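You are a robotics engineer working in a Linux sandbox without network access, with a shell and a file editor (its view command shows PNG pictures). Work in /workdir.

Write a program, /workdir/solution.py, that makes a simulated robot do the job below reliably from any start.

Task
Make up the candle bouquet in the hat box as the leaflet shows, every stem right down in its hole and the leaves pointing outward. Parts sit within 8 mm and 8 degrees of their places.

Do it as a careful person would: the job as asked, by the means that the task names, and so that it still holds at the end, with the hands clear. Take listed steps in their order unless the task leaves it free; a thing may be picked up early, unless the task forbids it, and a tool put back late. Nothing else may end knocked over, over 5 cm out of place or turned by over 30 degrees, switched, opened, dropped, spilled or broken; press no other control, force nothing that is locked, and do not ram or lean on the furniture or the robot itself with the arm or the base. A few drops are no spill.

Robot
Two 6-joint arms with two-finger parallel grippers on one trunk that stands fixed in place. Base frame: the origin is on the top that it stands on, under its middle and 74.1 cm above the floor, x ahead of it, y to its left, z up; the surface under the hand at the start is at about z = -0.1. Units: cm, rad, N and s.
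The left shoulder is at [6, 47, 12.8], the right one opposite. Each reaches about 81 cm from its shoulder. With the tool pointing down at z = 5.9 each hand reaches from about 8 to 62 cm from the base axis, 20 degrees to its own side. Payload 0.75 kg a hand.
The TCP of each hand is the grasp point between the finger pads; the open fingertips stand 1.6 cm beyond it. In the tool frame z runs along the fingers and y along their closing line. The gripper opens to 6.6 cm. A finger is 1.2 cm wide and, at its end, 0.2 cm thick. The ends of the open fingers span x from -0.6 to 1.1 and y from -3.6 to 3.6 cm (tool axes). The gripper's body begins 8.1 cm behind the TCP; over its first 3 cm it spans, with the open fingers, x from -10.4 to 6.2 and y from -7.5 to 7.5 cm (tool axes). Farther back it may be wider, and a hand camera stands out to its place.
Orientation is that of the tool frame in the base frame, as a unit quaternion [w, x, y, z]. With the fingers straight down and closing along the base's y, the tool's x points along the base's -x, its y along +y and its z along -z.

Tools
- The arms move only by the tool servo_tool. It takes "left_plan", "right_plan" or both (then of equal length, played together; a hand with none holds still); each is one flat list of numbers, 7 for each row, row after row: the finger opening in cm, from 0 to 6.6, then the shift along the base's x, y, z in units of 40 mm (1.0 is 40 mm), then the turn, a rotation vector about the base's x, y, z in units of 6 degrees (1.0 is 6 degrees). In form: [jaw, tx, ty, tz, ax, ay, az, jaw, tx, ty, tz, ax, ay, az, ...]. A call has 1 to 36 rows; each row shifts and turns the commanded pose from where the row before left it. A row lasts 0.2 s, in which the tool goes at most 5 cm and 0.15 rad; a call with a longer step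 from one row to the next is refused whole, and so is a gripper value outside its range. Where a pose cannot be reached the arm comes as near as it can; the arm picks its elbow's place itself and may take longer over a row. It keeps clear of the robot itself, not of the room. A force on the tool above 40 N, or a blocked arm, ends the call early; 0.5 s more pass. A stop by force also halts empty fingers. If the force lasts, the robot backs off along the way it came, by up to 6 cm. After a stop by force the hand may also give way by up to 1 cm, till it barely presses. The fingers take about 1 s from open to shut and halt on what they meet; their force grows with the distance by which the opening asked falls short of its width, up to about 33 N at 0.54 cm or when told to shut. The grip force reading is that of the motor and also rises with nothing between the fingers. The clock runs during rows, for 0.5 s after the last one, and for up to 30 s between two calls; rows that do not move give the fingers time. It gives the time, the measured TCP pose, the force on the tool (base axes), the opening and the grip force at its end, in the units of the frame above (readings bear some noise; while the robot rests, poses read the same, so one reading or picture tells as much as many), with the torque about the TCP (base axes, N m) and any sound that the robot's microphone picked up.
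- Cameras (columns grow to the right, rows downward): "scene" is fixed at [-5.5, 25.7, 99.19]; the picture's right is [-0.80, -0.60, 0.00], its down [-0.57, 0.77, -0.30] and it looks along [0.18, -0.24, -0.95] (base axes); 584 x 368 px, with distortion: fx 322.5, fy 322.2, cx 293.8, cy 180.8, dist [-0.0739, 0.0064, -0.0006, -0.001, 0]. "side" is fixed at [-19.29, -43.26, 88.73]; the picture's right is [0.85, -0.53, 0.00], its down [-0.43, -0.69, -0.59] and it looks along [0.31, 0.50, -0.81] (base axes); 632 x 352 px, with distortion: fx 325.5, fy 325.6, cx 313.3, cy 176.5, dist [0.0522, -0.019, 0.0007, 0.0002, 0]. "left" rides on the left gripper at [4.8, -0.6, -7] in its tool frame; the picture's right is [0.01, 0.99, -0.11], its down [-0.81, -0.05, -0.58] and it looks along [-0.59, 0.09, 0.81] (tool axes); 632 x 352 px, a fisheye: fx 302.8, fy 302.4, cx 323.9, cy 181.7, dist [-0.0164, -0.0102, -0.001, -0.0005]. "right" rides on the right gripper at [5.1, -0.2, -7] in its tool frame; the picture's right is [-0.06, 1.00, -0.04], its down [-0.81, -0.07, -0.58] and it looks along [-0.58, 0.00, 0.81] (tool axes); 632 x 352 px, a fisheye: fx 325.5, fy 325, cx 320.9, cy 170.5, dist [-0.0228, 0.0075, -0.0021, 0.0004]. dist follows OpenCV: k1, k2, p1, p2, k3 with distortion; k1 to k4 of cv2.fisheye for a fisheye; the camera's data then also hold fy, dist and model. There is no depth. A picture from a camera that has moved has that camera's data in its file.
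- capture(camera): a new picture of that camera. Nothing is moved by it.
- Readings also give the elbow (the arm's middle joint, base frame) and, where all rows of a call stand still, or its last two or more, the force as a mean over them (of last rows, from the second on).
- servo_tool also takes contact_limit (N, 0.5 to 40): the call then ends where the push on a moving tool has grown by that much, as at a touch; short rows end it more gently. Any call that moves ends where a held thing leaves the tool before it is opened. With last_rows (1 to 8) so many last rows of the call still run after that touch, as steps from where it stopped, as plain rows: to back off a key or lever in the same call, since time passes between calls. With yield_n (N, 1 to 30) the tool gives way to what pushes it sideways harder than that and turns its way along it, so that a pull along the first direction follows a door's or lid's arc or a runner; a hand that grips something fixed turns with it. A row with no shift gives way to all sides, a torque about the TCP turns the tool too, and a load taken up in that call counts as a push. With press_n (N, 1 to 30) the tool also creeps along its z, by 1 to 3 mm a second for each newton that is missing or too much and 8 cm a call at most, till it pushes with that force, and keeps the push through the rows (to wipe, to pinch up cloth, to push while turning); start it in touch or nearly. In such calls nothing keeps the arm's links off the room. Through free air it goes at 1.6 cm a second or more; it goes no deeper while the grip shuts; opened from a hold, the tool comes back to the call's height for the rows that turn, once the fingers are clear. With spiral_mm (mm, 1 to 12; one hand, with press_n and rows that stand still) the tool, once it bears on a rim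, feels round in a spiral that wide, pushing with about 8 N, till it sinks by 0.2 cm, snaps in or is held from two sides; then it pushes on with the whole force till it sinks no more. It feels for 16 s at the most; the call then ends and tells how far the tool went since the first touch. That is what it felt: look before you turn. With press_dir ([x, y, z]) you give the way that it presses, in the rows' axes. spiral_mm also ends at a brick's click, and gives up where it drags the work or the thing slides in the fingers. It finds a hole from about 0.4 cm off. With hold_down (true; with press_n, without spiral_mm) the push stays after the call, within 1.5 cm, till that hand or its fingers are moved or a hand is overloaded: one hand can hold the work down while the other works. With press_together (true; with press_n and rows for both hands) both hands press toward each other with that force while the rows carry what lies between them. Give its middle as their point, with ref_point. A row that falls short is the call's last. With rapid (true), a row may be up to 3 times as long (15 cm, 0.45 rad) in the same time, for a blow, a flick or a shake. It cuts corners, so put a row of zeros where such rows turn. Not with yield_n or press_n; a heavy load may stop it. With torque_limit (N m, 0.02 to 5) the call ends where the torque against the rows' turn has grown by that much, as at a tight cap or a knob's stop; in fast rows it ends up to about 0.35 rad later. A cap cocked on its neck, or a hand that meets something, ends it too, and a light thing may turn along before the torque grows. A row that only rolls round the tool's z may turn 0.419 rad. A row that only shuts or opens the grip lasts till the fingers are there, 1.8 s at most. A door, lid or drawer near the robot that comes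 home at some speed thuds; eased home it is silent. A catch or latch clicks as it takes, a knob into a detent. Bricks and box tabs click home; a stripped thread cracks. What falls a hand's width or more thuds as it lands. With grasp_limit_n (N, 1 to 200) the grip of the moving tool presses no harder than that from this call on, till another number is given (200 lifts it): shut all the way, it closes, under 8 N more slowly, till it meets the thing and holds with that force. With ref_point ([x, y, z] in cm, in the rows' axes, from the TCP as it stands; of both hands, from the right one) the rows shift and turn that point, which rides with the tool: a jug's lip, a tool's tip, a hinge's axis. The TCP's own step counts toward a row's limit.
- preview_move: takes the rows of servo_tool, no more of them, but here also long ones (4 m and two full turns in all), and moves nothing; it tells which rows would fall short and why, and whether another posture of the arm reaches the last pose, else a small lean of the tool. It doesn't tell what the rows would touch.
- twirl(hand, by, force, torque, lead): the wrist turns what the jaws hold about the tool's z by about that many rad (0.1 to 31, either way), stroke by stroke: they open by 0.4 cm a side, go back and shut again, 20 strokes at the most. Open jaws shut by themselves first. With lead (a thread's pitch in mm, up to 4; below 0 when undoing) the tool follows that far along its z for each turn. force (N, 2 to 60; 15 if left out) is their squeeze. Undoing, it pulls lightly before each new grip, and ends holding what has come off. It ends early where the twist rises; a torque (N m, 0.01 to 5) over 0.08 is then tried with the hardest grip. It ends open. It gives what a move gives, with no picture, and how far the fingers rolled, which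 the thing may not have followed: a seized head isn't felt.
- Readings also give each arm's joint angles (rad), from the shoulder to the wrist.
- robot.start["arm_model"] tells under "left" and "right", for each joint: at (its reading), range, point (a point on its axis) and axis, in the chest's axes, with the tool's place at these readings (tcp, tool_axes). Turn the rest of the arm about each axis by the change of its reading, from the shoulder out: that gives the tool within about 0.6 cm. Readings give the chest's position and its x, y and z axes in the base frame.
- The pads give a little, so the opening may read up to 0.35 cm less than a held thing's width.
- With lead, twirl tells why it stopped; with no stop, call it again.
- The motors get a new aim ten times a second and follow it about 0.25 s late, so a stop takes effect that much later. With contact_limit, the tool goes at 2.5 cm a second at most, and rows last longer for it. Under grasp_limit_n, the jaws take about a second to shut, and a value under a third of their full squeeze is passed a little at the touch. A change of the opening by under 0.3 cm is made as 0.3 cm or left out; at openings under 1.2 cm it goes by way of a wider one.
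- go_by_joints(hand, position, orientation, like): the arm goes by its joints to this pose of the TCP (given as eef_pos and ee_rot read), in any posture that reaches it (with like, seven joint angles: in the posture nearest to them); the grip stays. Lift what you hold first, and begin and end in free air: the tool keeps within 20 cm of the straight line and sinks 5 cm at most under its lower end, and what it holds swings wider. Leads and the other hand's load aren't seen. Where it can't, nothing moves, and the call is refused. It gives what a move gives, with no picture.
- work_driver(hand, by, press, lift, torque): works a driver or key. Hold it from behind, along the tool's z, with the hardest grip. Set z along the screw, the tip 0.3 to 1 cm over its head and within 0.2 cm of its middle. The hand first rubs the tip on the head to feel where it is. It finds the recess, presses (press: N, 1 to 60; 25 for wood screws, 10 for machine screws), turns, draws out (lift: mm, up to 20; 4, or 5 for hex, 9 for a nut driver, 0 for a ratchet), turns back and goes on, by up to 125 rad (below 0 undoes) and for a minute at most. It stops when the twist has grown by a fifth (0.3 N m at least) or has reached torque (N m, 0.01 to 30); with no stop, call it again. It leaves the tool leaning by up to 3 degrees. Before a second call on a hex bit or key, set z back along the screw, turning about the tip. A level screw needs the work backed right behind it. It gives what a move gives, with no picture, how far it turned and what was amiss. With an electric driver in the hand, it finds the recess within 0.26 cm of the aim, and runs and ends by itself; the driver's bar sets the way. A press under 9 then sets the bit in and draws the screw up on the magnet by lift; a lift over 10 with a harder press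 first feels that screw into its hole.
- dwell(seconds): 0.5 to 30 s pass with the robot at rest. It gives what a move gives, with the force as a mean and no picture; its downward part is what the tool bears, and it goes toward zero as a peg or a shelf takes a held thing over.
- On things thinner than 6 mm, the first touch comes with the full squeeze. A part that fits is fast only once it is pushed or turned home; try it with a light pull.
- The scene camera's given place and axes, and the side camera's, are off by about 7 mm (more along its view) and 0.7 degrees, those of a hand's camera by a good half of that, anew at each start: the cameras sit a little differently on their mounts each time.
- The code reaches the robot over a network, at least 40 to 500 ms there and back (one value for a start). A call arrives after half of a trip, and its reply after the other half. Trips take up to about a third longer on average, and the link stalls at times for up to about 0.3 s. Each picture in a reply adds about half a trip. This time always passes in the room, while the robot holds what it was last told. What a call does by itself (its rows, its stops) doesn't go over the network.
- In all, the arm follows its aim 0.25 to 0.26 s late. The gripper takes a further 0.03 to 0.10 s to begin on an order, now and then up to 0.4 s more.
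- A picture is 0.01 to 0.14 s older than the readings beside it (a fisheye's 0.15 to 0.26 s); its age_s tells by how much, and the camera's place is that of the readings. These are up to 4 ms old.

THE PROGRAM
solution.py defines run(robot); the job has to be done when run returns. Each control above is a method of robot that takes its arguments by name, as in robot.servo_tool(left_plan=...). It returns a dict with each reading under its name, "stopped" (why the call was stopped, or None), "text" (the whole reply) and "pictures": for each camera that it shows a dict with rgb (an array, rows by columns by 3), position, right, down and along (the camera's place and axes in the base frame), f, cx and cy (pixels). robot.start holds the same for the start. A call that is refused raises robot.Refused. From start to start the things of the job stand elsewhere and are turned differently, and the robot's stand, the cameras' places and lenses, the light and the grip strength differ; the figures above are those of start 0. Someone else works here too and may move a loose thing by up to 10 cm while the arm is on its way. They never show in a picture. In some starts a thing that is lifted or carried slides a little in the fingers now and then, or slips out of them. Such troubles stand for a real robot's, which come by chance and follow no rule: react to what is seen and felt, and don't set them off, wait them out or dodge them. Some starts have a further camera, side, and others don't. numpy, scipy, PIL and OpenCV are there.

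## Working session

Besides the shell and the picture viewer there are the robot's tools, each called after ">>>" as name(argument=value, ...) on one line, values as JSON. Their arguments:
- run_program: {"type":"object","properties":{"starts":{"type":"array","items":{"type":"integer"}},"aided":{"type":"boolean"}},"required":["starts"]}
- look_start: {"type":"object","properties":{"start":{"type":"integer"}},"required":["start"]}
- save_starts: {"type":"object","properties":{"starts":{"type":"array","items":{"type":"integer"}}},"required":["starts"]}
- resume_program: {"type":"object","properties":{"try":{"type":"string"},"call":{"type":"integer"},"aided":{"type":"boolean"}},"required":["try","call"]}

Start 0 reads:
time: 0.0
left_eef_pos: [30.74, 17.69, 24.02]
left_ee_rot: [-0.004, 0.001, 1.0, 0.005]
left_contact_force: [0.1, 0.3, 0.3]
left_moment: [-0.02, -0.02, -0.01]
left_grip_width: 6.6
left_gripper_force: 0.0
left_joint angles: [0.871, 0.093, 0.0, 1.415, 0.0, 1.648, 0.869]
left_elbow: [11.59, 40.4, 42.1]
right_eef_pos: [32.97, -12.98, 23.97]
right_ee_rot: [-0.005, 0.0, 1.0, -0.006]
right_contact_force: [-0.7, -0.1, 0.2]
right_moment: [0.04, -0.01, -0.02]
right_grip_width: 6.6
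right_gripper_force: 0.0
right_joint angles: [0.901, 0.279, 0.0, 1.159, 0.002, 1.719, 0.899]
right_elbow: [14.68, -35.99, 39.99]
chest position: [-0.0, -0.0, 12.79]
chest axes: [[1.0, 0.0, 0.0], [0.0, 1.0, 0.0], [0.0, 0.0, 1.0]]
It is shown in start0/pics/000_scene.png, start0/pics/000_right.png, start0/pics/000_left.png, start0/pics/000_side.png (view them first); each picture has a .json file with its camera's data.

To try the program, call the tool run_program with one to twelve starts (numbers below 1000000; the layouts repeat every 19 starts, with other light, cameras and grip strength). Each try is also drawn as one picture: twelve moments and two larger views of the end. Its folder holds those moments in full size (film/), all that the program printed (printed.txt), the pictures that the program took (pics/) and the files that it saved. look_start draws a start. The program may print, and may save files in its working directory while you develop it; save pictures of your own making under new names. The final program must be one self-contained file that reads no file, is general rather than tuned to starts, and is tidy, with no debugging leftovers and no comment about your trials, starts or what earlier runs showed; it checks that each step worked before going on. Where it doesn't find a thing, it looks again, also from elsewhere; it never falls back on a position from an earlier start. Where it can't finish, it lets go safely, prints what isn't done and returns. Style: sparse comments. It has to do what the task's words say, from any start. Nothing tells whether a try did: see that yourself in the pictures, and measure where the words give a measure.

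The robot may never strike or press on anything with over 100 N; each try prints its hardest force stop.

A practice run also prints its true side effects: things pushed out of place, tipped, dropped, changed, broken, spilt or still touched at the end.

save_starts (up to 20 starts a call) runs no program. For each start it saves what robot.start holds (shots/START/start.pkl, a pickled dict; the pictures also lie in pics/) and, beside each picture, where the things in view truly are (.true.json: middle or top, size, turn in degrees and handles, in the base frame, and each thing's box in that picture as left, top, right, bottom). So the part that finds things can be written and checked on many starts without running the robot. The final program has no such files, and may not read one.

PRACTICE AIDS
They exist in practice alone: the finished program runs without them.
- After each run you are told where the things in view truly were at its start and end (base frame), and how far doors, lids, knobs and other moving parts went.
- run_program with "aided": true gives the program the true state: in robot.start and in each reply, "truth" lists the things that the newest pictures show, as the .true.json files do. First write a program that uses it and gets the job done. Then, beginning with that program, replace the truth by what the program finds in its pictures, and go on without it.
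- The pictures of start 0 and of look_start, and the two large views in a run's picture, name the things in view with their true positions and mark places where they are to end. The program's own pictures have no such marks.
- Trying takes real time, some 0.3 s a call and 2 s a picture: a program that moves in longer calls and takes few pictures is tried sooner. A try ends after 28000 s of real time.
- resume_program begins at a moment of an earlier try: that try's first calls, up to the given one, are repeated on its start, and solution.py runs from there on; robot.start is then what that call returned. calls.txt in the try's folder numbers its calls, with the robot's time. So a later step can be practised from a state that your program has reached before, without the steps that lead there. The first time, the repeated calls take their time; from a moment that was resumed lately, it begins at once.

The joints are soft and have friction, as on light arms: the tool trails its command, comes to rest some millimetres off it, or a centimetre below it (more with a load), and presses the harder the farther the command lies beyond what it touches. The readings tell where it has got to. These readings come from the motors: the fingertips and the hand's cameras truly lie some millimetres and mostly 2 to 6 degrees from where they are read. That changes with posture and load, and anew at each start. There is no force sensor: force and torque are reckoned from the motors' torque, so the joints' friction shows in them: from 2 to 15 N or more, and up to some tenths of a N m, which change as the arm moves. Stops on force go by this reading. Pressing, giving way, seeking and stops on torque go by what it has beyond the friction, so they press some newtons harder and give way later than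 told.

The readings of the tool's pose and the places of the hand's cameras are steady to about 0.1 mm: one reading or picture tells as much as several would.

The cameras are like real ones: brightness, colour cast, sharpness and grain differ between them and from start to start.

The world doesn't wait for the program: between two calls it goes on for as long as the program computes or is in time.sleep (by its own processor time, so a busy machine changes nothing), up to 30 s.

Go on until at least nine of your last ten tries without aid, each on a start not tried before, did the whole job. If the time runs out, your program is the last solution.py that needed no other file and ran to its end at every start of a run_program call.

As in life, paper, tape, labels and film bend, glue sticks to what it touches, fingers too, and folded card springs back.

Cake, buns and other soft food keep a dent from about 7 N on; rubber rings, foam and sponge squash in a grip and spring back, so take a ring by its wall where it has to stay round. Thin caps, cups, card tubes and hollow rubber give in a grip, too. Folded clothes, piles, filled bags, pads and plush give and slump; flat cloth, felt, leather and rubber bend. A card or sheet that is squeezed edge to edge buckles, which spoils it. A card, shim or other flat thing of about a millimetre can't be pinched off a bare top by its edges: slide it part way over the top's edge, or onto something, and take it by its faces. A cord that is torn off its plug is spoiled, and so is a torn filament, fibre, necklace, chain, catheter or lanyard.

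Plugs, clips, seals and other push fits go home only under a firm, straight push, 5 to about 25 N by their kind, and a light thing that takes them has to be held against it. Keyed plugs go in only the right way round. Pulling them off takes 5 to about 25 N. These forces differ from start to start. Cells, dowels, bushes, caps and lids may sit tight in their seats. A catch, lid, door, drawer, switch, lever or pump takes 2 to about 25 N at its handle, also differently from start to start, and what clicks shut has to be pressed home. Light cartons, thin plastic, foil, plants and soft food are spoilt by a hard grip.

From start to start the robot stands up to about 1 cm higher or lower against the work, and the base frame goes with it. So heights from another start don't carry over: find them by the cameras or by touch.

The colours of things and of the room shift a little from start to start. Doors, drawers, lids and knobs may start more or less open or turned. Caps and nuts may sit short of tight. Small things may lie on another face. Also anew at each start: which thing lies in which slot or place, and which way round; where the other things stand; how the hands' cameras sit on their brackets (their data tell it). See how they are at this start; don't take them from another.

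```bash
cd /workdir; ls -laR . | head -50; for f in start0/pics/*.json; do echo $f; cat $f; echo; done; nproc; free -g; python3 -c "import cv2, scipy, numpy; print(cv2.__version__, scipy.__version__, numpy.__version__)"
```

```text
.:
total 16
drwxr-xr-x  4 agent agent 4096 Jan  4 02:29 .
drwxr-xr-x 22 root  root  4096 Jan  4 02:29 ..
drwxr-xr-x  2 agent agent 4096 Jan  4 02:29 pics
drwxr-xr-x  3 agent agent 4096 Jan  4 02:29 start0

./pics:
total 8
drwxr-xr-x 2 agent agent 4096 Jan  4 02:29 .
drwxr-xr-x 4 agent agent 4096 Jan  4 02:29 ..

./start0:
total 12
drwxr-xr-x 3 agent agent 4096 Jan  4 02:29 .
drwxr-xr-x 4 agent agent 4096 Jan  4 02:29 ..
drwxr-xr-x 2 agent agent 4096 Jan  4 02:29 pics

./start0/pics:
total 1336
drwxr-xr-x 2 agent agent   4096 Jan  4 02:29 .
drwxr-xr-x 3 agent agent   4096 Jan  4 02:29 ..
-rw-r--r-- 1 agent agent    271 Jan  1  1970 000_left.json
-rw-r--r-- 1 agent agent 322852 Jan  1  1970 000_left.png
-rw-r--r-- 1 agent agent    274 Jan  1  1970 000_right.json
-rw-r--r-- 1 agent agent 306557 Jan  1  1970 000_right.png
-rw-r--r-- 1 agent agent    273 Jan  1  1970 000_scene.json
-rw-r--r-- 1 agent agent 340591 Jan  1  1970 000_scene.png
-rw-r--r-- 1 agent agent    274 Jan  1  1970 000_side.json
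-rw-r--r-- 1 agent agent 367749 Jan  1  1970 000_side.png
start0/pics/000_left.json
{"position": [26.0, 17.0, 31.11], "right": [-0.0075, 0.993, 0.1179], "down": [0.8158, -0.0621, 0.5748], "along": [0.5782, 0.1005, -0.8097], "f": 302.8, "cx": 323.9, "cy": 181.7, "fy": 302.4, "dist": [-0.0164, -0.0102, -0.001, -0.0005], "model": "fisheye", "age_s": 0.171}
start0/pics/000_right.json
{"position": [27.85, -13.18, 31.02], "right": [0.0643, 0.9976, 0.0264], "down": [0.8151, -0.0678, 0.5754], "along": [0.5758, -0.0155, -0.8175], "f": 325.5, "cx": 320.9, "cy": 170.5, "fy": 325.0, "dist": [-0.0228, 0.0075, -0.0021, 0.0004], "model": "fisheye", "age_s": 0.185}
start0/pics/000_scene.json
{"position": [-5.5, 25.7, 99.19], "right": [-0.8036, -0.5952, 0.0], "down": [-0.5672, 0.7657, -0.3035], "along": [0.1806, -0.2439, -0.9528], "f": 322.5, "cx": 293.8, "cy": 180.8, "fy": 322.2, "dist": [-0.0739, 0.0064, -0.0006, -0.001, 0], "model": "radial", "age_s": 0.073}
start0/pics/000_side.json
{"position": [-19.29, -43.26, 88.73], "right": [0.8496, -0.5274, 0.0], "down": [-0.4258, -0.6859, -0.5901], "along": [0.3112, 0.5014, -0.8073], "f": 325.5, "cx": 313.3, "cy": 176.5, "fy": 325.6, "dist": [0.0522, -0.019, 0.0007, 0.0002, 0], "model": "radial", "age_s": 0.056}
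2
               total        used        free      shared  buff/cache   available
Mem:               3           0           3           0           0           3
Swap:              0           0           0
4.12.0 1.16.1 2.3.5
```

View /workdir/start0/pics/000_scene.png

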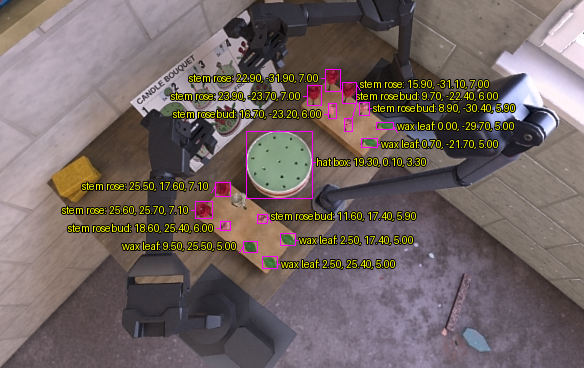

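View /workdir/start0/pics/000_right.png

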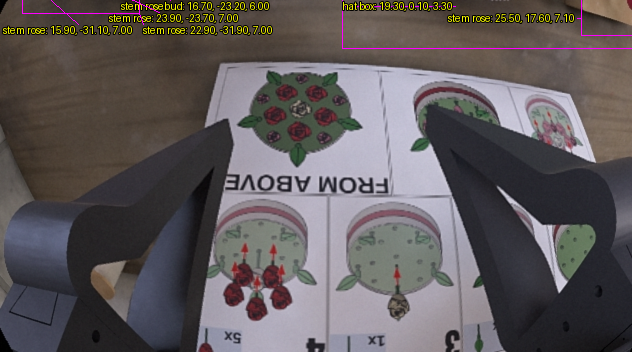

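View /workdir/start0/pics/000_left.png

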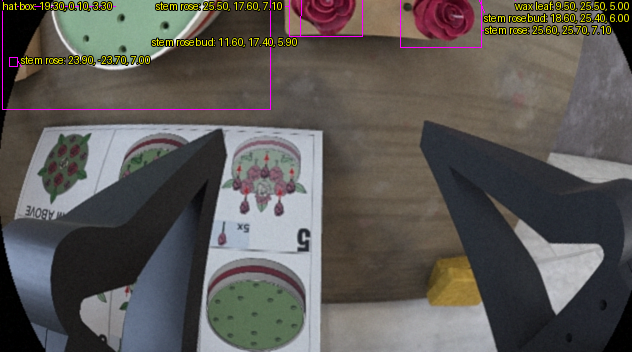

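View /workdir/start0/pics/000_side.png

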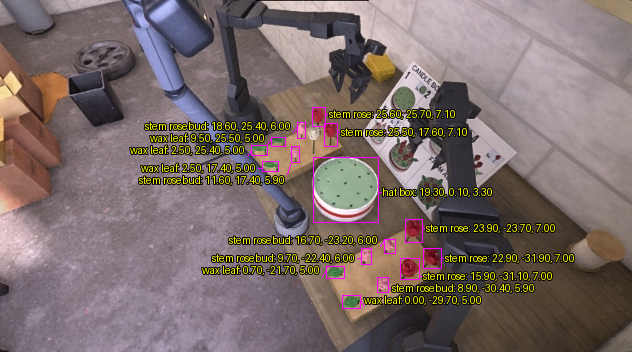

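>>> save_starts(starts=[0,1,2,3,4,5,6,7,8,9,10,11,12,13,14,15,16,17,18])

```text
shots/0: start.pkl, pics/000_scene.true.json, pics/000_right.true.json, pics/000_left.true.json, pics/000_side.true.json
shots/1: start.pkl, pics/000_scene.true.json, pics/000_right.true.json, pics/000_left.true.json, pics/000_side.true.json
shots/2: start.pkl, pics/000_scene.true.json, pics/000_right.true.json, pics/000_left.true.json, pics/000_side.true.json
shots/3: start.pkl, pics/000_scene.true.json, pics/000_right.true.json, pics/000_left.true.json, pics/000_side.true.json
shots/4: start.pkl, pics/000_scene.true.json, pics/000_right.true.json, pics/000_left.true.json, pics/000_side.true.json
shots/5: start.pkl, pics/000_scene.true.json, pics/000_right.true.json, pics/000_left.true.json, pics/000_side.true.json
shots/6: start.pkl, pics/000_scene.true.json, pics/000_right.true.json, pics/000_left.true.json, pics/000_side.true.json
shots/7: start.pkl, pics/000_scene.true.json, pics/000_right.true.json, pics/000_left.true.json, pics/000_side.true.json
shots/8: start.pkl, pics/000_scene.true.json, pics/000_right.true.json, pics/000_left.true.json, pics/000_side.true.json
shots/9: start.pkl, pics/000_scene.true.json, pics/000_right.true.json, pics/000_left.true.json, pics/000_side.true.json
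shots/10: start.pkl, pics/000_scene.true.json, pics/000_right.true.json, pics/000_left.true.json, pics/000_side.true.json
shots/11: start.pkl, pics/000_scene.true.json, pics/000_right.true.json, pics/000_left.true.json, pics/000_side.true.json
shots/12: start.pkl, pics/000_scene.true.json, pics/000_right.true.json, pics/000_left.true.json, pics/000_side.true.json
shots/13: start.pkl, pics/000_scene.true.json, pics/000_right.true.json, pics/000_left.true.json, pics/000_side.true.json
shots/14: start.pkl, pics/000_scene.true.json, pics/000_right.true.json, pics/000_left.true.json, pics/000_side.true.json
shots/15: start.pkl, pics/000_scene.true.json, pics/000_right.true.json, pics/000_left.true.json, pics/000_side.true.json
shots/16: start.pkl, pics/000_scene.true.json, pics/000_right.true.json, pics/000_left.true.json, pics/000_side.true.json
shots/17: start.pkl, pics/000_scene.true.json, pics/000_right.true.json, pics/000_left.true.json, pics/000_side.true.json
shots/18: start.pkl, pics/000_scene.true.json, pics/000_right.true.json, pics/000_left.true.json, pics/000_side.true.json
```

>>> look_start(start=1)

```text
time: 0.0
left_eef_pos: [39.19, 27.89, 23.92]
left_ee_rot: [-0.004, 0.0, 1.0, 0.003]
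left_contact_force: [0.2, 0.4, -0.4]
left_moment: [0.01, -0.02, -0.01]
left_grip_width: 6.6
left_gripper_force: 0.1
left_joint angles: [0.524, 0.087, 0.0, 1.424, 0.0, 1.641, 0.522]
left_elbow: [13.39, 42.71, 42.22]
right_eef_pos: [39.57, -46.98, 23.6]
right_ee_rot: [-0.005, -0.003, 1.0, -0.002]
right_contact_force: [0.7, 0.0, 0.5]
right_moment: [-0.02, -0.02, 0.03]
right_grip_width: 6.6
right_gripper_force: 0.1
right_joint angles: [0.002, -0.072, 0.0, 1.628, -0.003, 1.595, -0.003]
right_elbow: [9.79, -46.98, 43.2]
chest position: [-0.0, 0.01, 12.8]
chest axes: [[1.0, 0.0, 0.0], [0.0, 1.0, 0.0], [0.0, 0.0, 1.0]]
pictures: runs/002_start1/pics/000_scene.png, runs/002_start1/pics/000_right.png, runs/002_start1/pics/000_left.png, runs/002_start1/pics/000_side.png
```

```bash
cd /workdir; cat shots/0/pics/000_scene.true.json; echo; ls shots/0/pics; python3 -c "
import pickle
s=pickle.load(open('shots/0/start.pkl','rb'))
for k,v in s.items():
    if k=='pictures':
        for c,p in v.items(): print(c,{a:(b.shape if hasattr(b,'shape') and a=='rgb' else b) for a,b in p.items()})
    else: print(k,':',v)
"
```

```text
{"time_s": 0.0, "things": [{"name": "hat box", "centre": [19.3, 0.1, 3.3], "size": [20.1, 20.1, 6.8], "yaw": -95.0, "tilt": 0, "foot_top_z": [-0.1, 6.7], "box": [246, 131, 312, 198]}, {"name": "wax leaf", "centre": [2.5, 25.4, 5.0], "size": [5.1, 2.9, 9.1], "yaw": -180.0, "tilt": 2, "foot_top_z": [0.4, 9.6], "box": [262, 256, 277, 268]}, {"name": "wax leaf", "centre": [2.5, 17.4, 5.0], "size": [5.1, 2.9, 9.1], "yaw": -180.0, "tilt": 2, "foot_top_z": [0.4, 9.6], "box": [280, 233, 295, 245]}, {"name": "wax leaf", "centre": [9.5, 25.5, 5.0], "size": [5.1, 2.9, 9.1], "yaw": -180.0, "tilt": 2, "foot_top_z": [0.4, 9.6], "box": [243, 241, 257, 252]}, {"name": "wax leaf",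 "centre": [0.7, -21.7, 5.0], "size": [5.1, 2.9, 9.1], "yaw": 175.0, "tilt": 2, "foot_top_z": [0.4, 9.6], "box": [361, 138, 377, 147]}, {"name": "wax leaf", "centre": [0.0, -29.7, 5.0], "size": [5.1, 2.9, 9.1], "yaw": 175.0, "tilt": 2, "foot_top_z": [0.4, 9.6], "box": [376, 122, 393, 129]}, {"name": "stem rosebud", "centre": [11.6, 17.4, 5.9], "size": [2.5, 2.5, 10.8], "yaw": 60.0, "tilt": 0, "foot_top_z": [0.5, 11.4], "box": [257, 214, 267, 223]}, {"name": "stem rosebud", "centre": [18.6, 25.4, 6.0], "size": [2.5, 2.5, 10.8], "yaw": 101.0, "tilt": 1, "foot_top_z": [0.5, 11.4], "box": [220, 221, 230, 230]}, {"name": "stem rosebud", "centre": [9.7, -22.4, 6.0], "size": [2.5, 2.5, 10.8], "yaw": -169.0, "tilt": 1, "foot_top_z": [0.5, 11.4], "box": [344, 118, 352, 131]}, {"name": "stem rosebud", "centre": [8.9, -30.4, 5.9], "size": [2.5, 2.5, 10.8], "yaw": -143.0, "tilt": 2, "foot_top_z": [0.5, 11.4], "box": [359, 102, 369, 115]}, {"name": "stem rosebud", "centre": [16.7, -23.2, 6.0], "size": [2.5, 2.5, 10.8], "yaw": -63.0, "tilt": 2, "foot_top_z": [0.5, 11.4], "box": [328, 103, 336, 118]}, {"name": "stem rose", "centre": [23.9, -23.7, 7.0], "size": [4.2, 4.2, 13.0], "yaw": 86.0, "tilt": 2, "foot_top_z": [0.5, 13.6], "box": [307, 85, 321, 105]}, {"name": "stem rose", "centre": [25.6, 25.7, 7.1], "size": [4.2, 4.2, 13.0], "yaw": 143.0, "tilt": 1, "foot_top_z": [0.5, 13.6], "box": [195, 201, 212, 218]}, {"name": "stem rose", "centre": [25.5, 17.6, 7.1], "size": [4.2, 4.2, 13.0], "yaw": -164.0, "tilt": 1, "foot_top_z": [0.5, 13.6], "box": [215, 182, 230, 196]}, {"name": "stem rose", "centre": [15.9, -31.1, 7.0], "size": [4.2, 4.2, 13.0], "yaw": -111.0, "tilt": 2, "foot_top_z": [0.4, 13.7], "box": [342, 82, 356, 103]}, {"name": "stem rose", "centre": [22.9, -31.9, 7.0], "size":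 [4.2, 4.2, 13.0], "yaw": -58.0, "tilt": 2, "foot_top_z": [0.4, 13.7], "box": [325, 69, 340, 91]}]}
000_left.json
000_left.png
000_left.true.json
000_right.json
000_right.png
000_right.true.json
000_scene.json
000_scene.png
000_scene.true.json
000_side.json
000_side.png
000_side.true.json
stopped : None
text : time: 0.0
left_eef_pos: [30.74, 17.69, 24.02]
left_ee_rot: [-0.004, 0.001, 1.0, 0.005]
left_contact_force: [0.1, 0.3, 0.3]
left_moment: [-0.02, -0.02, -0.01]
left_grip_width: 6.6
left_gripper_force: 0.0
left_joint angles: [0.871, 0.093, 0.0, 1.415, 0.0, 1.648, 0.869]
left_elbow: [11.59, 40.4, 42.1]
right_eef_pos: [32.97, -12.98, 23.97]
right_ee_rot: [-0.005, 0.0, 1.0, -0.006]
right_contact_force: [-0.7, -0.1, 0.2]
right_moment: [0.04, -0.01, -0.02]
right_grip_width: 6.6
right_gripper_force: 0.0
right_joint angles: [0.901, 0.279, 0.0, 1.159, 0.002, 1.719, 0.899]
right_elbow: [14.68, -35.99, 39.99]
chest position: [-0.0, -0.0, 12.79]
chest axes: [[1.0, 0.0, 0.0], [0.0, 1.0, 0.0], [0.0, 0.0, 1.0]]
time : 0.0
left_eef_pos : [30.74, 17.69, 24.02]
left_ee_rot : [-0.004, 0.001, 1.0, 0.005]
left_contact_force : [0.1, 0.3, 0.3]
left_moment : [-0.02, -0.02, -0.01]
left_grip_width : 6.6
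left_gripper_force : 0.0
left_joint angles : [0.871, 0.093, 0.0, 1.415, 0.0, 1.648, 0.869]
left_elbow : [11.59, 40.4, 42.1]
right_eef_pos : [32.97, -12.98, 23.97]
right_ee_rot : [-0.005, 0.0, 1.0, -0.006]
right_contact_force : [-0.7, -0.1, 0.2]
right_moment : [0.04, -0.01, -0.02]
right_grip_width : 6.6
right_gripper_force : 0.0
right_joint angles : [0.901, 0.279, 0.0, 1.159, 0.002, 1.719, 0.899]
right_elbow : [14.68, -35.99, 39.99]
chest position : [-0.0, -0.0, 12.79]
chest axes : [[1.0, 0.0, 0.0], [0.0, 1.0, 0.0], [0.0, 0.0, 1.0]]
scene {'position': array([-5.5 , 25.7 , 99.19]), 'right': array([-0.8036, -0.5952,  0.    ]), 'down': array([-0.5672,  0.7657, -0.3035]), 'along': array([ 0.1806, -0.2439, -0.9528]), 'f': 322.5, 'cx': 293.8, 'cy': 180.8, 'fy': 322.2, 'dist': array([-0.0739,  0.0064, -0.0006, -0.001 ,  0.    ]), 'model': 'radial', 'age_s': 0.073, 'rgb': (368, 584, 3)}
right {'position': array([ 27.85, -13.18,  31.02]), 'right': array([0.0643, 0.9976, 0.0264]), 'down': array([ 0.8151, -0.0678,  0.5754]), 'along': array([ 0.5758, -0.0155, -0.8175]), 'f': 325.5, 'cx': 320.9, 'cy': 170.5, 'fy': 325.0, 'dist': array([-0.0228,  0.0075, -0.0021,  0.0004]), 'model': 'fisheye', 'age_s': 0.185, 'rgb': (352, 632, 3)}
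left {'position': array([26.  , 17.  , 31.11]), 'right': array([-0.0075,  0.993 ,  0.1179]), 'down': array([ 0.8158, -0.0621,  0.5748]), 'along': array([ 0.5782,  0.1005, -0.8097]), 'f': 302.8, 'cx': 323.9, 'cy': 181.7, 'fy': 302.4, 'dist': array([-0.0164, -0.0102, -0.001 , -0.0005]), 'model': 'fisheye', 'age_s': 0.171, 'rgb': (352, 632, 3)}
side {'position': array([-19.29, -43.26,  88.73]), 'right': array([ 0.8496, -0.5274,  0.    ]), 'down': array([-0.4258, -0.6859, -0.5901]), 'along': array([ 0.3112,  0.5014, -0.8073]), 'f': 325.5, 'cx': 313.3, 'cy': 176.5, 'fy': 325.6, 'dist': array([ 0.0522, -0.019 ,  0.0007,  0.0002,  0.    ]), 'model': 'radial', 'age_s': 0.056, 'rgb': (352, 632, 3)}
arm_model : {'left': {'at': [0.87022, 0.09215, 0.0, 1.41616, 0.0, 1.64742, 0.8683], 'range': [[-3.05433, 3.05433], [-1.81514, 1.22173], [0.0, 0.0], [0.03491, 3.10669], [-3.05433, 3.05433], [-1.8326, 2.19911], [-3.05433, 3.05433]], 'point': [[6.0, 47.0, -4.8], [6.0, 47.0, 0.0], [6.0, 47.0, 0.0], [11.6, 40.36, 29.33], [24.47, 25.09, 30.58], [30.9, 17.46, 31.2], [30.81, 17.58, 20.73]], 'axis': [[0.0, 0.0, -1.0], [0.7645, 0.6446, 0.0], [0.0, 0.0, 0.0], [0.7645, 0.6446, 0.0], [-0.6433, 0.763, -0.0624], [0.7645, 0.6446, 0.0], [0.0091, -0.0109, 0.9999]], 'slides': [False, False, False, False, False, False, False], 'tcp': [30.73, 17.68, 11.23], 'tool_axes': [[-1.0, 0.0011, 0.0084], [0.0012, 0.9999, 0.0109], [-0.0083, 0.0109, -0.9999]]}, 'right': {'at': [0.90042, 0.27943, 0.0, 1.15942, 0.00122, 1.7188, 0.89937], 'range': [[-3.05433, 3.05433], [-1.81514, 1.22173], [0.0, 0.0], [0.03491, 3.10669], [-3.05433, 3.05433], [-1.8326, 2.19911], [-3.05433, 3.05433]], 'point': [[6.0, -47.0, -4.8], [6.0, -47.0, 0.0], [6.0, -47.0, 0.0], [14.7, -36.03, 27.2], [27.01, -20.49, 29.83], [33.17, -12.73, 31.14], [33.06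, -12.85, 20.67]], 'axis': [[0.0, 0.0, 1.0], [-0.7836, 0.6212, 0.0], [0.0, 0.0, 0.0], [-0.7836, 0.6212, 0.0], [0.6158, 0.7768, 0.1316], [-0.7837, 0.6211, 0.0011], [-0.0109, -0.0119, -0.9999]], 'slides': [False, False, False, False, False, False, False], 'tcp': [32.96, -12.96, 11.17], 'tool_axes': [[-0.9999, -0.0004, 0.0101], [-0.0005, 0.9999, -0.0119], [-0.0101, -0.0119, -0.9999]]}}
```

View /workdir/runs/002_start1/pics/000_scene.png

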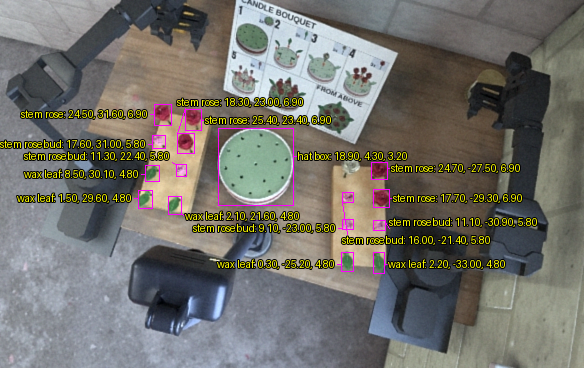

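View /workdir/runs/002_start1/pics/000_side.png

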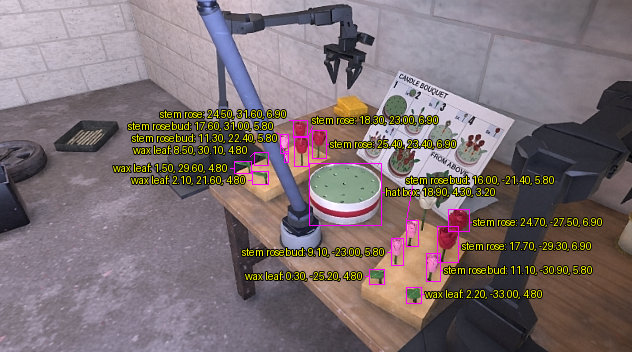

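```bash
cd /workdir; mkdir -p v; cat > ld.py <<'E'
import pickle, json, numpy as np, cv2, glob
def st(i): return pickle.load(open(f'shots/{i}/start.pkl','rb'))
def tr(i):
    out=[]
    for f in glob.glob(f'shots/{i}/pics/*.true.json'):
        for t in json.load(open(f))['things']:
            if not any(t['name']==o['name'] and t.get('centre')==o.get('centre') for o in out): out.append(t)
    return out
def sv(n,rgb,s=1):
    if s!=1: rgb=cv2.resize(rgb,None,fx=s,fy=s,interpolation=cv2.INTER_CUBIC)
    cv2.imwrite(f'/workdir/v/{n}.png',rgb[...,::-1] if rgb.ndim==3 else rgb)
def grid(ims,c):
    h=max(i.shape[0] for i in ims); w=max(i.shape[1] for i in ims)
    r=(len(ims)+c-1)//c
    o=np.zeros((r*h,c*w,3),np.uint8)
    for k,i in enumerate(ims): o[k//c*h:k//c*h+i.shape[0],k%c*w:k%c*w+i.shape[1]]=i if i.ndim==3 else i[...,None]
    return o
E
python3 -c "
from ld import *
for i in range(19):
    s=st(i); T=tr(i)
    print(i,[(c,p['rgb'].shape[:2],p['model'],round(p['f'])) for c,p in s['pictures'].items()], s['pictures']['scene']['position'], s['left_eef_pos'],s['right_eef_pos'])
    print('   ',len(T),set(t['name'] for t in T))
    for t in T:
        if t['name'] not in('wax leaf','stem rose','stem rosebud'): print('     ',t)
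sv('s1',st(1)['pictures']['scene']['rgb'],3)
sv('g0',grid([st(i)['pictures']['scene']['rgb'] for i in range(9)],3))
sv('g1',grid([st(i)['pictures']['scene']['rgb'] for i in range(9,19)],3))
"
```

```text
0 [('scene', (368, 584), 'radial', 322), ('right', (352, 632), 'fisheye', 326), ('left', (352, 632), 'fisheye', 303), ('side', (352, 632), 'radial', 326)] [-5.5  25.7  99.19] [30.74, 17.69, 24.02] [32.97, -12.98, 23.97]
    16 {'stem rose', 'stem rosebud', 'wax leaf', 'hat box'}
      {'name': 'hat box', 'centre': [19.3, 0.1, 3.3], 'size': [20.1, 20.1, 6.8], 'yaw': -95.0, 'tilt': 0, 'foot_top_z': [-0.1, 6.7], 'box': [313, 157, 378, 222]}
1 [('scene', (368, 584), 'radial', 410), ('right', (352, 632), 'fisheye', 335), ('left', (352, 632), 'fisheye', 325), ('side', (352, 632), 'radial', 401)] [-10.12  -8.73 111.82] [39.19, 27.89, 23.92] [39.57, -46.98, 23.6]
    16 {'stem rose', 'stem rosebud', 'wax leaf', 'hat box'}
      {'name': 'hat box', 'centre': [18.9, 4.3, 3.2], 'size': [20.1, 20.1, 6.8], 'yaw': -84.0, 'tilt': 0, 'foot_top_z': [-0.2, 6.6], 'box': [309, 163, 381, 225]}
2 [('scene', (368, 584), 'radial', 369), ('right', (352, 632), 'fisheye', 306), ('left', (352, 632), 'fisheye', 302), ('side', (352, 632), 'radial', 469)] [-15.2   12.37  98.39] [29.36, 19.85, 30.22] [34.86, -6.5, 23.55]
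    16 {'stem rose', 'stem rosebud', 'wax leaf', 'hat box'}
      {'name': 'hat box', 'centre': [20.5, 3.2, 3.0], 'size': [20.1, 20.1, 6.8], 'yaw': -60.0, 'tilt': 0, 'foot_top_z': [-0.4, 6.4], 'box': [229, 167, 302, 236]}
3 [('scene', (368, 584), 'radial', 454), ('right', (352, 632), 'fisheye', 316), ('left', (352, 632), 'fisheye', 332), ('side', (352, 632), 'radial', 464)] [-26.29   2.14 137.95] [30.68, 17.79, 23.79] [34.27, -8.87, 23.62]
    16 {'stem rose', 'stem rosebud', 'wax leaf', 'hat box'}
      {'name': 'hat box', 'centre': [18.5, -6.0, 3.1], 'size': [20.1, 20.1, 6.8], 'yaw': -89.0, 'tilt': 0, 'foot_top_z': [-0.3, 6.5], 'box': [263, 133, 330, 198]}
4 [('scene', (368, 584), 'radial', 330), ('right', (352, 632), 'fisheye', 315), ('left', (352, 632), 'fisheye', 312), ('side', (352, 632), 'radial', 394)] [ -3.44   5.05 104.2 ] [33.49, 11.65, 23.37] [31.19, -16.9, 23.4]
    16 {'stem rose', 'stem rosebud', 'wax leaf', 'hat box'}
      {'name': 'hat box', 'centre': [19.5, -5.0, 2.7], 'size': [20.1, 20.1, 6.8], 'yaw': -86.0, 'tilt': 0, 'foot_top_z': [-0.7, 6.1], 'box': [302, 137, 382, 214]}
5 [('scene', (368, 584), 'radial', 322), ('right', (352, 632), 'fisheye', 312), ('left', (352, 632), 'fisheye', 331), ('side', (352, 632), 'radial', 447)] [ -5.32  -7.52 103.25] [31.54, 16.26, 26.35] [34.47, -8.12, 23.61]
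    16 {'stem rose', 'stem rosebud', 'wax leaf', 'hat box'}
      {'name': 'hat box', 'centre': [18.4, 2.4, 3.0], 'size': [20.1, 20.1, 6.8], 'yaw': -81.0, 'tilt': 0, 'foot_top_z': [-0.4, 6.4], 'box': [239, 153, 336, 238]}
6 [('scene', (368, 584), 'radial', 354), ('right', (352, 632), 'fisheye', 330), ('left', (352, 632), 'fisheye', 310), ('side', (352, 632), 'radial', 362)] [ -3.89  18.85 102.01] [32.22, 14.89, 28.16] [33.79, -10.67, 23.05]
    16 {'stem rose', 'stem rosebud', 'wax leaf', 'hat box'}
      {'name': 'hat box', 'centre': [19.7, -3.0, 2.5], 'size': [20.1, 20.1, 6.8], 'yaw': -78.0, 'tilt': 0, 'foot_top_z': [-0.9, 5.9], 'box': [321, 177, 395, 250]}
7 [('scene', (368, 584), 'radial', 472), ('right', (352, 632), 'fisheye', 326), ('left', (352, 632), 'fisheye', 322), ('side', (352, 632), 'radial', 469)] [-26.4   11.89 137.32] [37.98, 26.46, 23.75] [28.81, -3.62, 26.63]
    16 {'stem rose', 'stem rosebud', 'wax leaf', 'hat box'}
      {'name': 'hat box', 'centre': [19.1, -1.5, 3.1], 'size': [20.1, 20.1, 6.8], 'yaw': -87.0, 'tilt': 0, 'foot_top_z': [-0.3, 6.5], 'box': [258, 155, 327, 221]}
8 [('scene', (368, 584), 'radial', 445), ('right', (352, 632), 'fisheye', 310), ('left', (352, 632), 'fisheye', 292), ('side', (352, 632), 'radial', 361)] [-34.88  12.61 134.87] [30.5, 18.02, 28.6] [33.88, -10.39, 23.68]
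    16 {'stem rose', 'stem rosebud', 'wax leaf', 'hat box'}
      {'name': 'hat box', 'centre': [20.0, -1.5, 3.1], 'size': [20.1, 20.1, 6.8], 'yaw': -115.0, 'tilt': 0, 'foot_top_z': [-0.3, 6.5], 'box': [323, 163, 394, 231]}
9 [('scene', (368, 584), 'radial', 378), ('right', (352, 632), 'fisheye', 329), ('left', (352, 632), 'fisheye', 328), ('side', (352, 632), 'radial', 469)] [-13.31   5.31 101.29] [31.07, 17.05, 23.16] [33.22, -12.37, 26.43]
    16 {'stem rose', 'stem rosebud', 'wax leaf', 'hat box'}
      {'name': 'hat box', 'centre': [16.2, -4.6, 2.4], 'size': [20.1, 20.1, 6.8], 'yaw': -97.0, 'tilt': 0, 'foot_top_z': [-1.0, 5.8], 'box': [255, 166, 325, 225]}
10 [('scene', (368, 584), 'radial', 387), ('right', (352, 632), 'fisheye', 312), ('left', (352, 632), 'fisheye', 337), ('side', (352, 632), 'radial', 483)] [-18.63   7.83 100.56] [32.44, 14.29, 23.7] [32.23, -14.77, 28.15]
    16 {'stem rose', 'stem rosebud', 'wax leaf', 'hat box'}
      {'name': 'hat box', 'centre': [18.5, -4.5, 3.0], 'size': [20.1, 20.1, 6.8], 'yaw': -80.0, 'tilt': 0, 'foot_top_z': [-0.4, 6.4], 'box': [247, 161, 320, 226]}
11 [('scene', (368, 584), 'radial', 311), ('right', (352, 632), 'fisheye', 320), ('left', (352, 632), 'fisheye', 328), ('side', (352, 632), 'radial', 360)] [ -8.33  16.61 101.62] [31.03, 17.14, 24.05] [34.27, -8.95, 23.85]
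    16 {'stem rose', 'stem rosebud', 'wax leaf', 'hat box'}
      {'name': 'hat box', 'centre': [20.1, 0.0, 3.3], 'size': [20.1, 20.1, 6.8], 'yaw': -74.0, 'tilt': 0, 'foot_top_z': [-0.1, 6.7], 'box': [328, 161, 402, 227]}
12 [('scene', (368, 584), 'radial', 449), ('right', (352, 632), 'fisheye', 324), ('left', (352, 632), 'fisheye', 280), ('side', (352, 632), 'radial', 483)] [-25.54  -4.12 145.01] [32.45, 26.49, 29.1] [39.57, -47.03, 20.45]
    16 {'stem rose', 'stem rosebud', 'wax leaf', 'hat box'}
      {'name': 'hat box', 'centre': [17.1, 4.5, 2.6], 'size': [20.1, 20.1, 6.8], 'yaw': -82.0, 'tilt': 0, 'foot_top_z': [-0.8, 6.0], 'box': [252, 156, 325, 222]}
13 [('scene', (368, 584), 'radial', 366), ('right', (352, 632), 'fisheye', 320), ('left', (352, 632), 'fisheye', 310), ('side', (352, 632), 'radial', 488)] [-16.23   2.23 102.29] [29.04, 20.39, 28.28] [27.83, -8.22, 27.12]
    16 {'stem rose', 'stem rosebud', 'wax leaf', 'hat box'}
      {'name': 'hat box', 'centre': [18.0, -0.4, 2.9], 'size': [20.1, 20.1, 6.8], 'yaw': -83.0, 'tilt': 0, 'foot_top_z': [-0.5, 6.3], 'box': [246, 142, 303, 197]}
14 [('scene', (368, 584), 'radial', 305), ('right', (352, 632), 'fisheye', 316), ('left', (352, 632), 'fisheye', 326), ('side', (352, 632), 'radial', 401)] [ -2.64   4.07 101.66] [31.41, 16.36, 23.33] [34.03, -9.8, 23.28]
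    16 {'stem rose', 'stem rosebud', 'wax leaf', 'hat box'}
      {'name': 'hat box', 'centre': [18.3, -1.8, 2.6], 'size': [20.1, 20.1, 6.8], 'yaw': -78.0, 'tilt': 0, 'foot_top_z': [-0.8, 6.0], 'box': [265, 164, 348, 240]}
15 [('scene', (368, 584), 'radial', 444), ('right', (352, 632), 'fisheye', 326), ('left', (352, 632), 'fisheye', 294), ('side', (352, 632), 'radial', 483)] [ -5.78   0.85 106.68] [32.57, 26.28, 27.04] [35.08, -5.24, 23.27]
    16 {'stem rose', 'stem rosebud', 'wax leaf', 'hat box'}
      {'name': 'hat box', 'centre': [21.4, 3.4, 2.8], 'size': [20.1, 20.1, 6.8], 'yaw': -80.0, 'tilt': 0, 'foot_top_z': [-0.6, 6.2], 'box': [224, 155, 296, 220]}
16 [('scene', (368, 584), 'radial', 324), ('right', (352, 632), 'fisheye', 303), ('left', (352, 632), 'fisheye', 347), ('side', (352, 632), 'radial', 348)] [-10.5   18.56  98.42] [34.79, 23.3, 23.53] [32.77, -13.55, 23.4]
    16 {'stem rose', 'stem rosebud', 'wax leaf', 'hat box'}
      {'name': 'hat box', 'centre': [19.9, -1.1, 2.8], 'size': [20.1, 20.1, 6.8], 'yaw': -103.0, 'tilt': 0, 'foot_top_z': [-0.6, 6.2], 'box': [308, 166, 382, 234]}
17 [('scene', (368, 584), 'radial', 343), ('right', (352, 632), 'fisheye', 316), ('left', (352, 632), 'fisheye', 346), ('side', (352, 632), 'radial', 474)] [ -7.4   -9.08 103.81] [30.92, 17.27, 23.75] [32.58, -13.9, 23.67]
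    16 {'stem rose', 'stem rosebud', 'wax leaf', 'hat box'}
      {'name': 'hat box', 'centre': [18.0, -2.9, 3.0], 'size': [20.1, 20.1, 6.8], 'yaw': -104.0, 'tilt': 0, 'foot_top_z': [-0.4, 6.4], 'box': [238, 148, 310, 218]}
18 [('scene', (368, 584), 'radial', 281), ('right', (352, 632), 'fisheye', 319), ('left', (352, 632), 'fisheye', 319), ('side', (352, 632), 'radial', 469)] [ -9.03 -19.64 100.14] [32.05, 15.15, 25.63] [33.7, -11.11, 26.05]
    16 {'stem rose', 'stem rosebud', 'wax leaf', 'hat box'}
      {'name': 'hat box', 'centre': [20.4, -0.2, 2.6], 'size': [20.1, 20.1, 6.8], 'yaw': -92.0, 'tilt': 0, 'foot_top_z': [-0.8, 6.0], 'box': [254, 163, 309, 218]}
```

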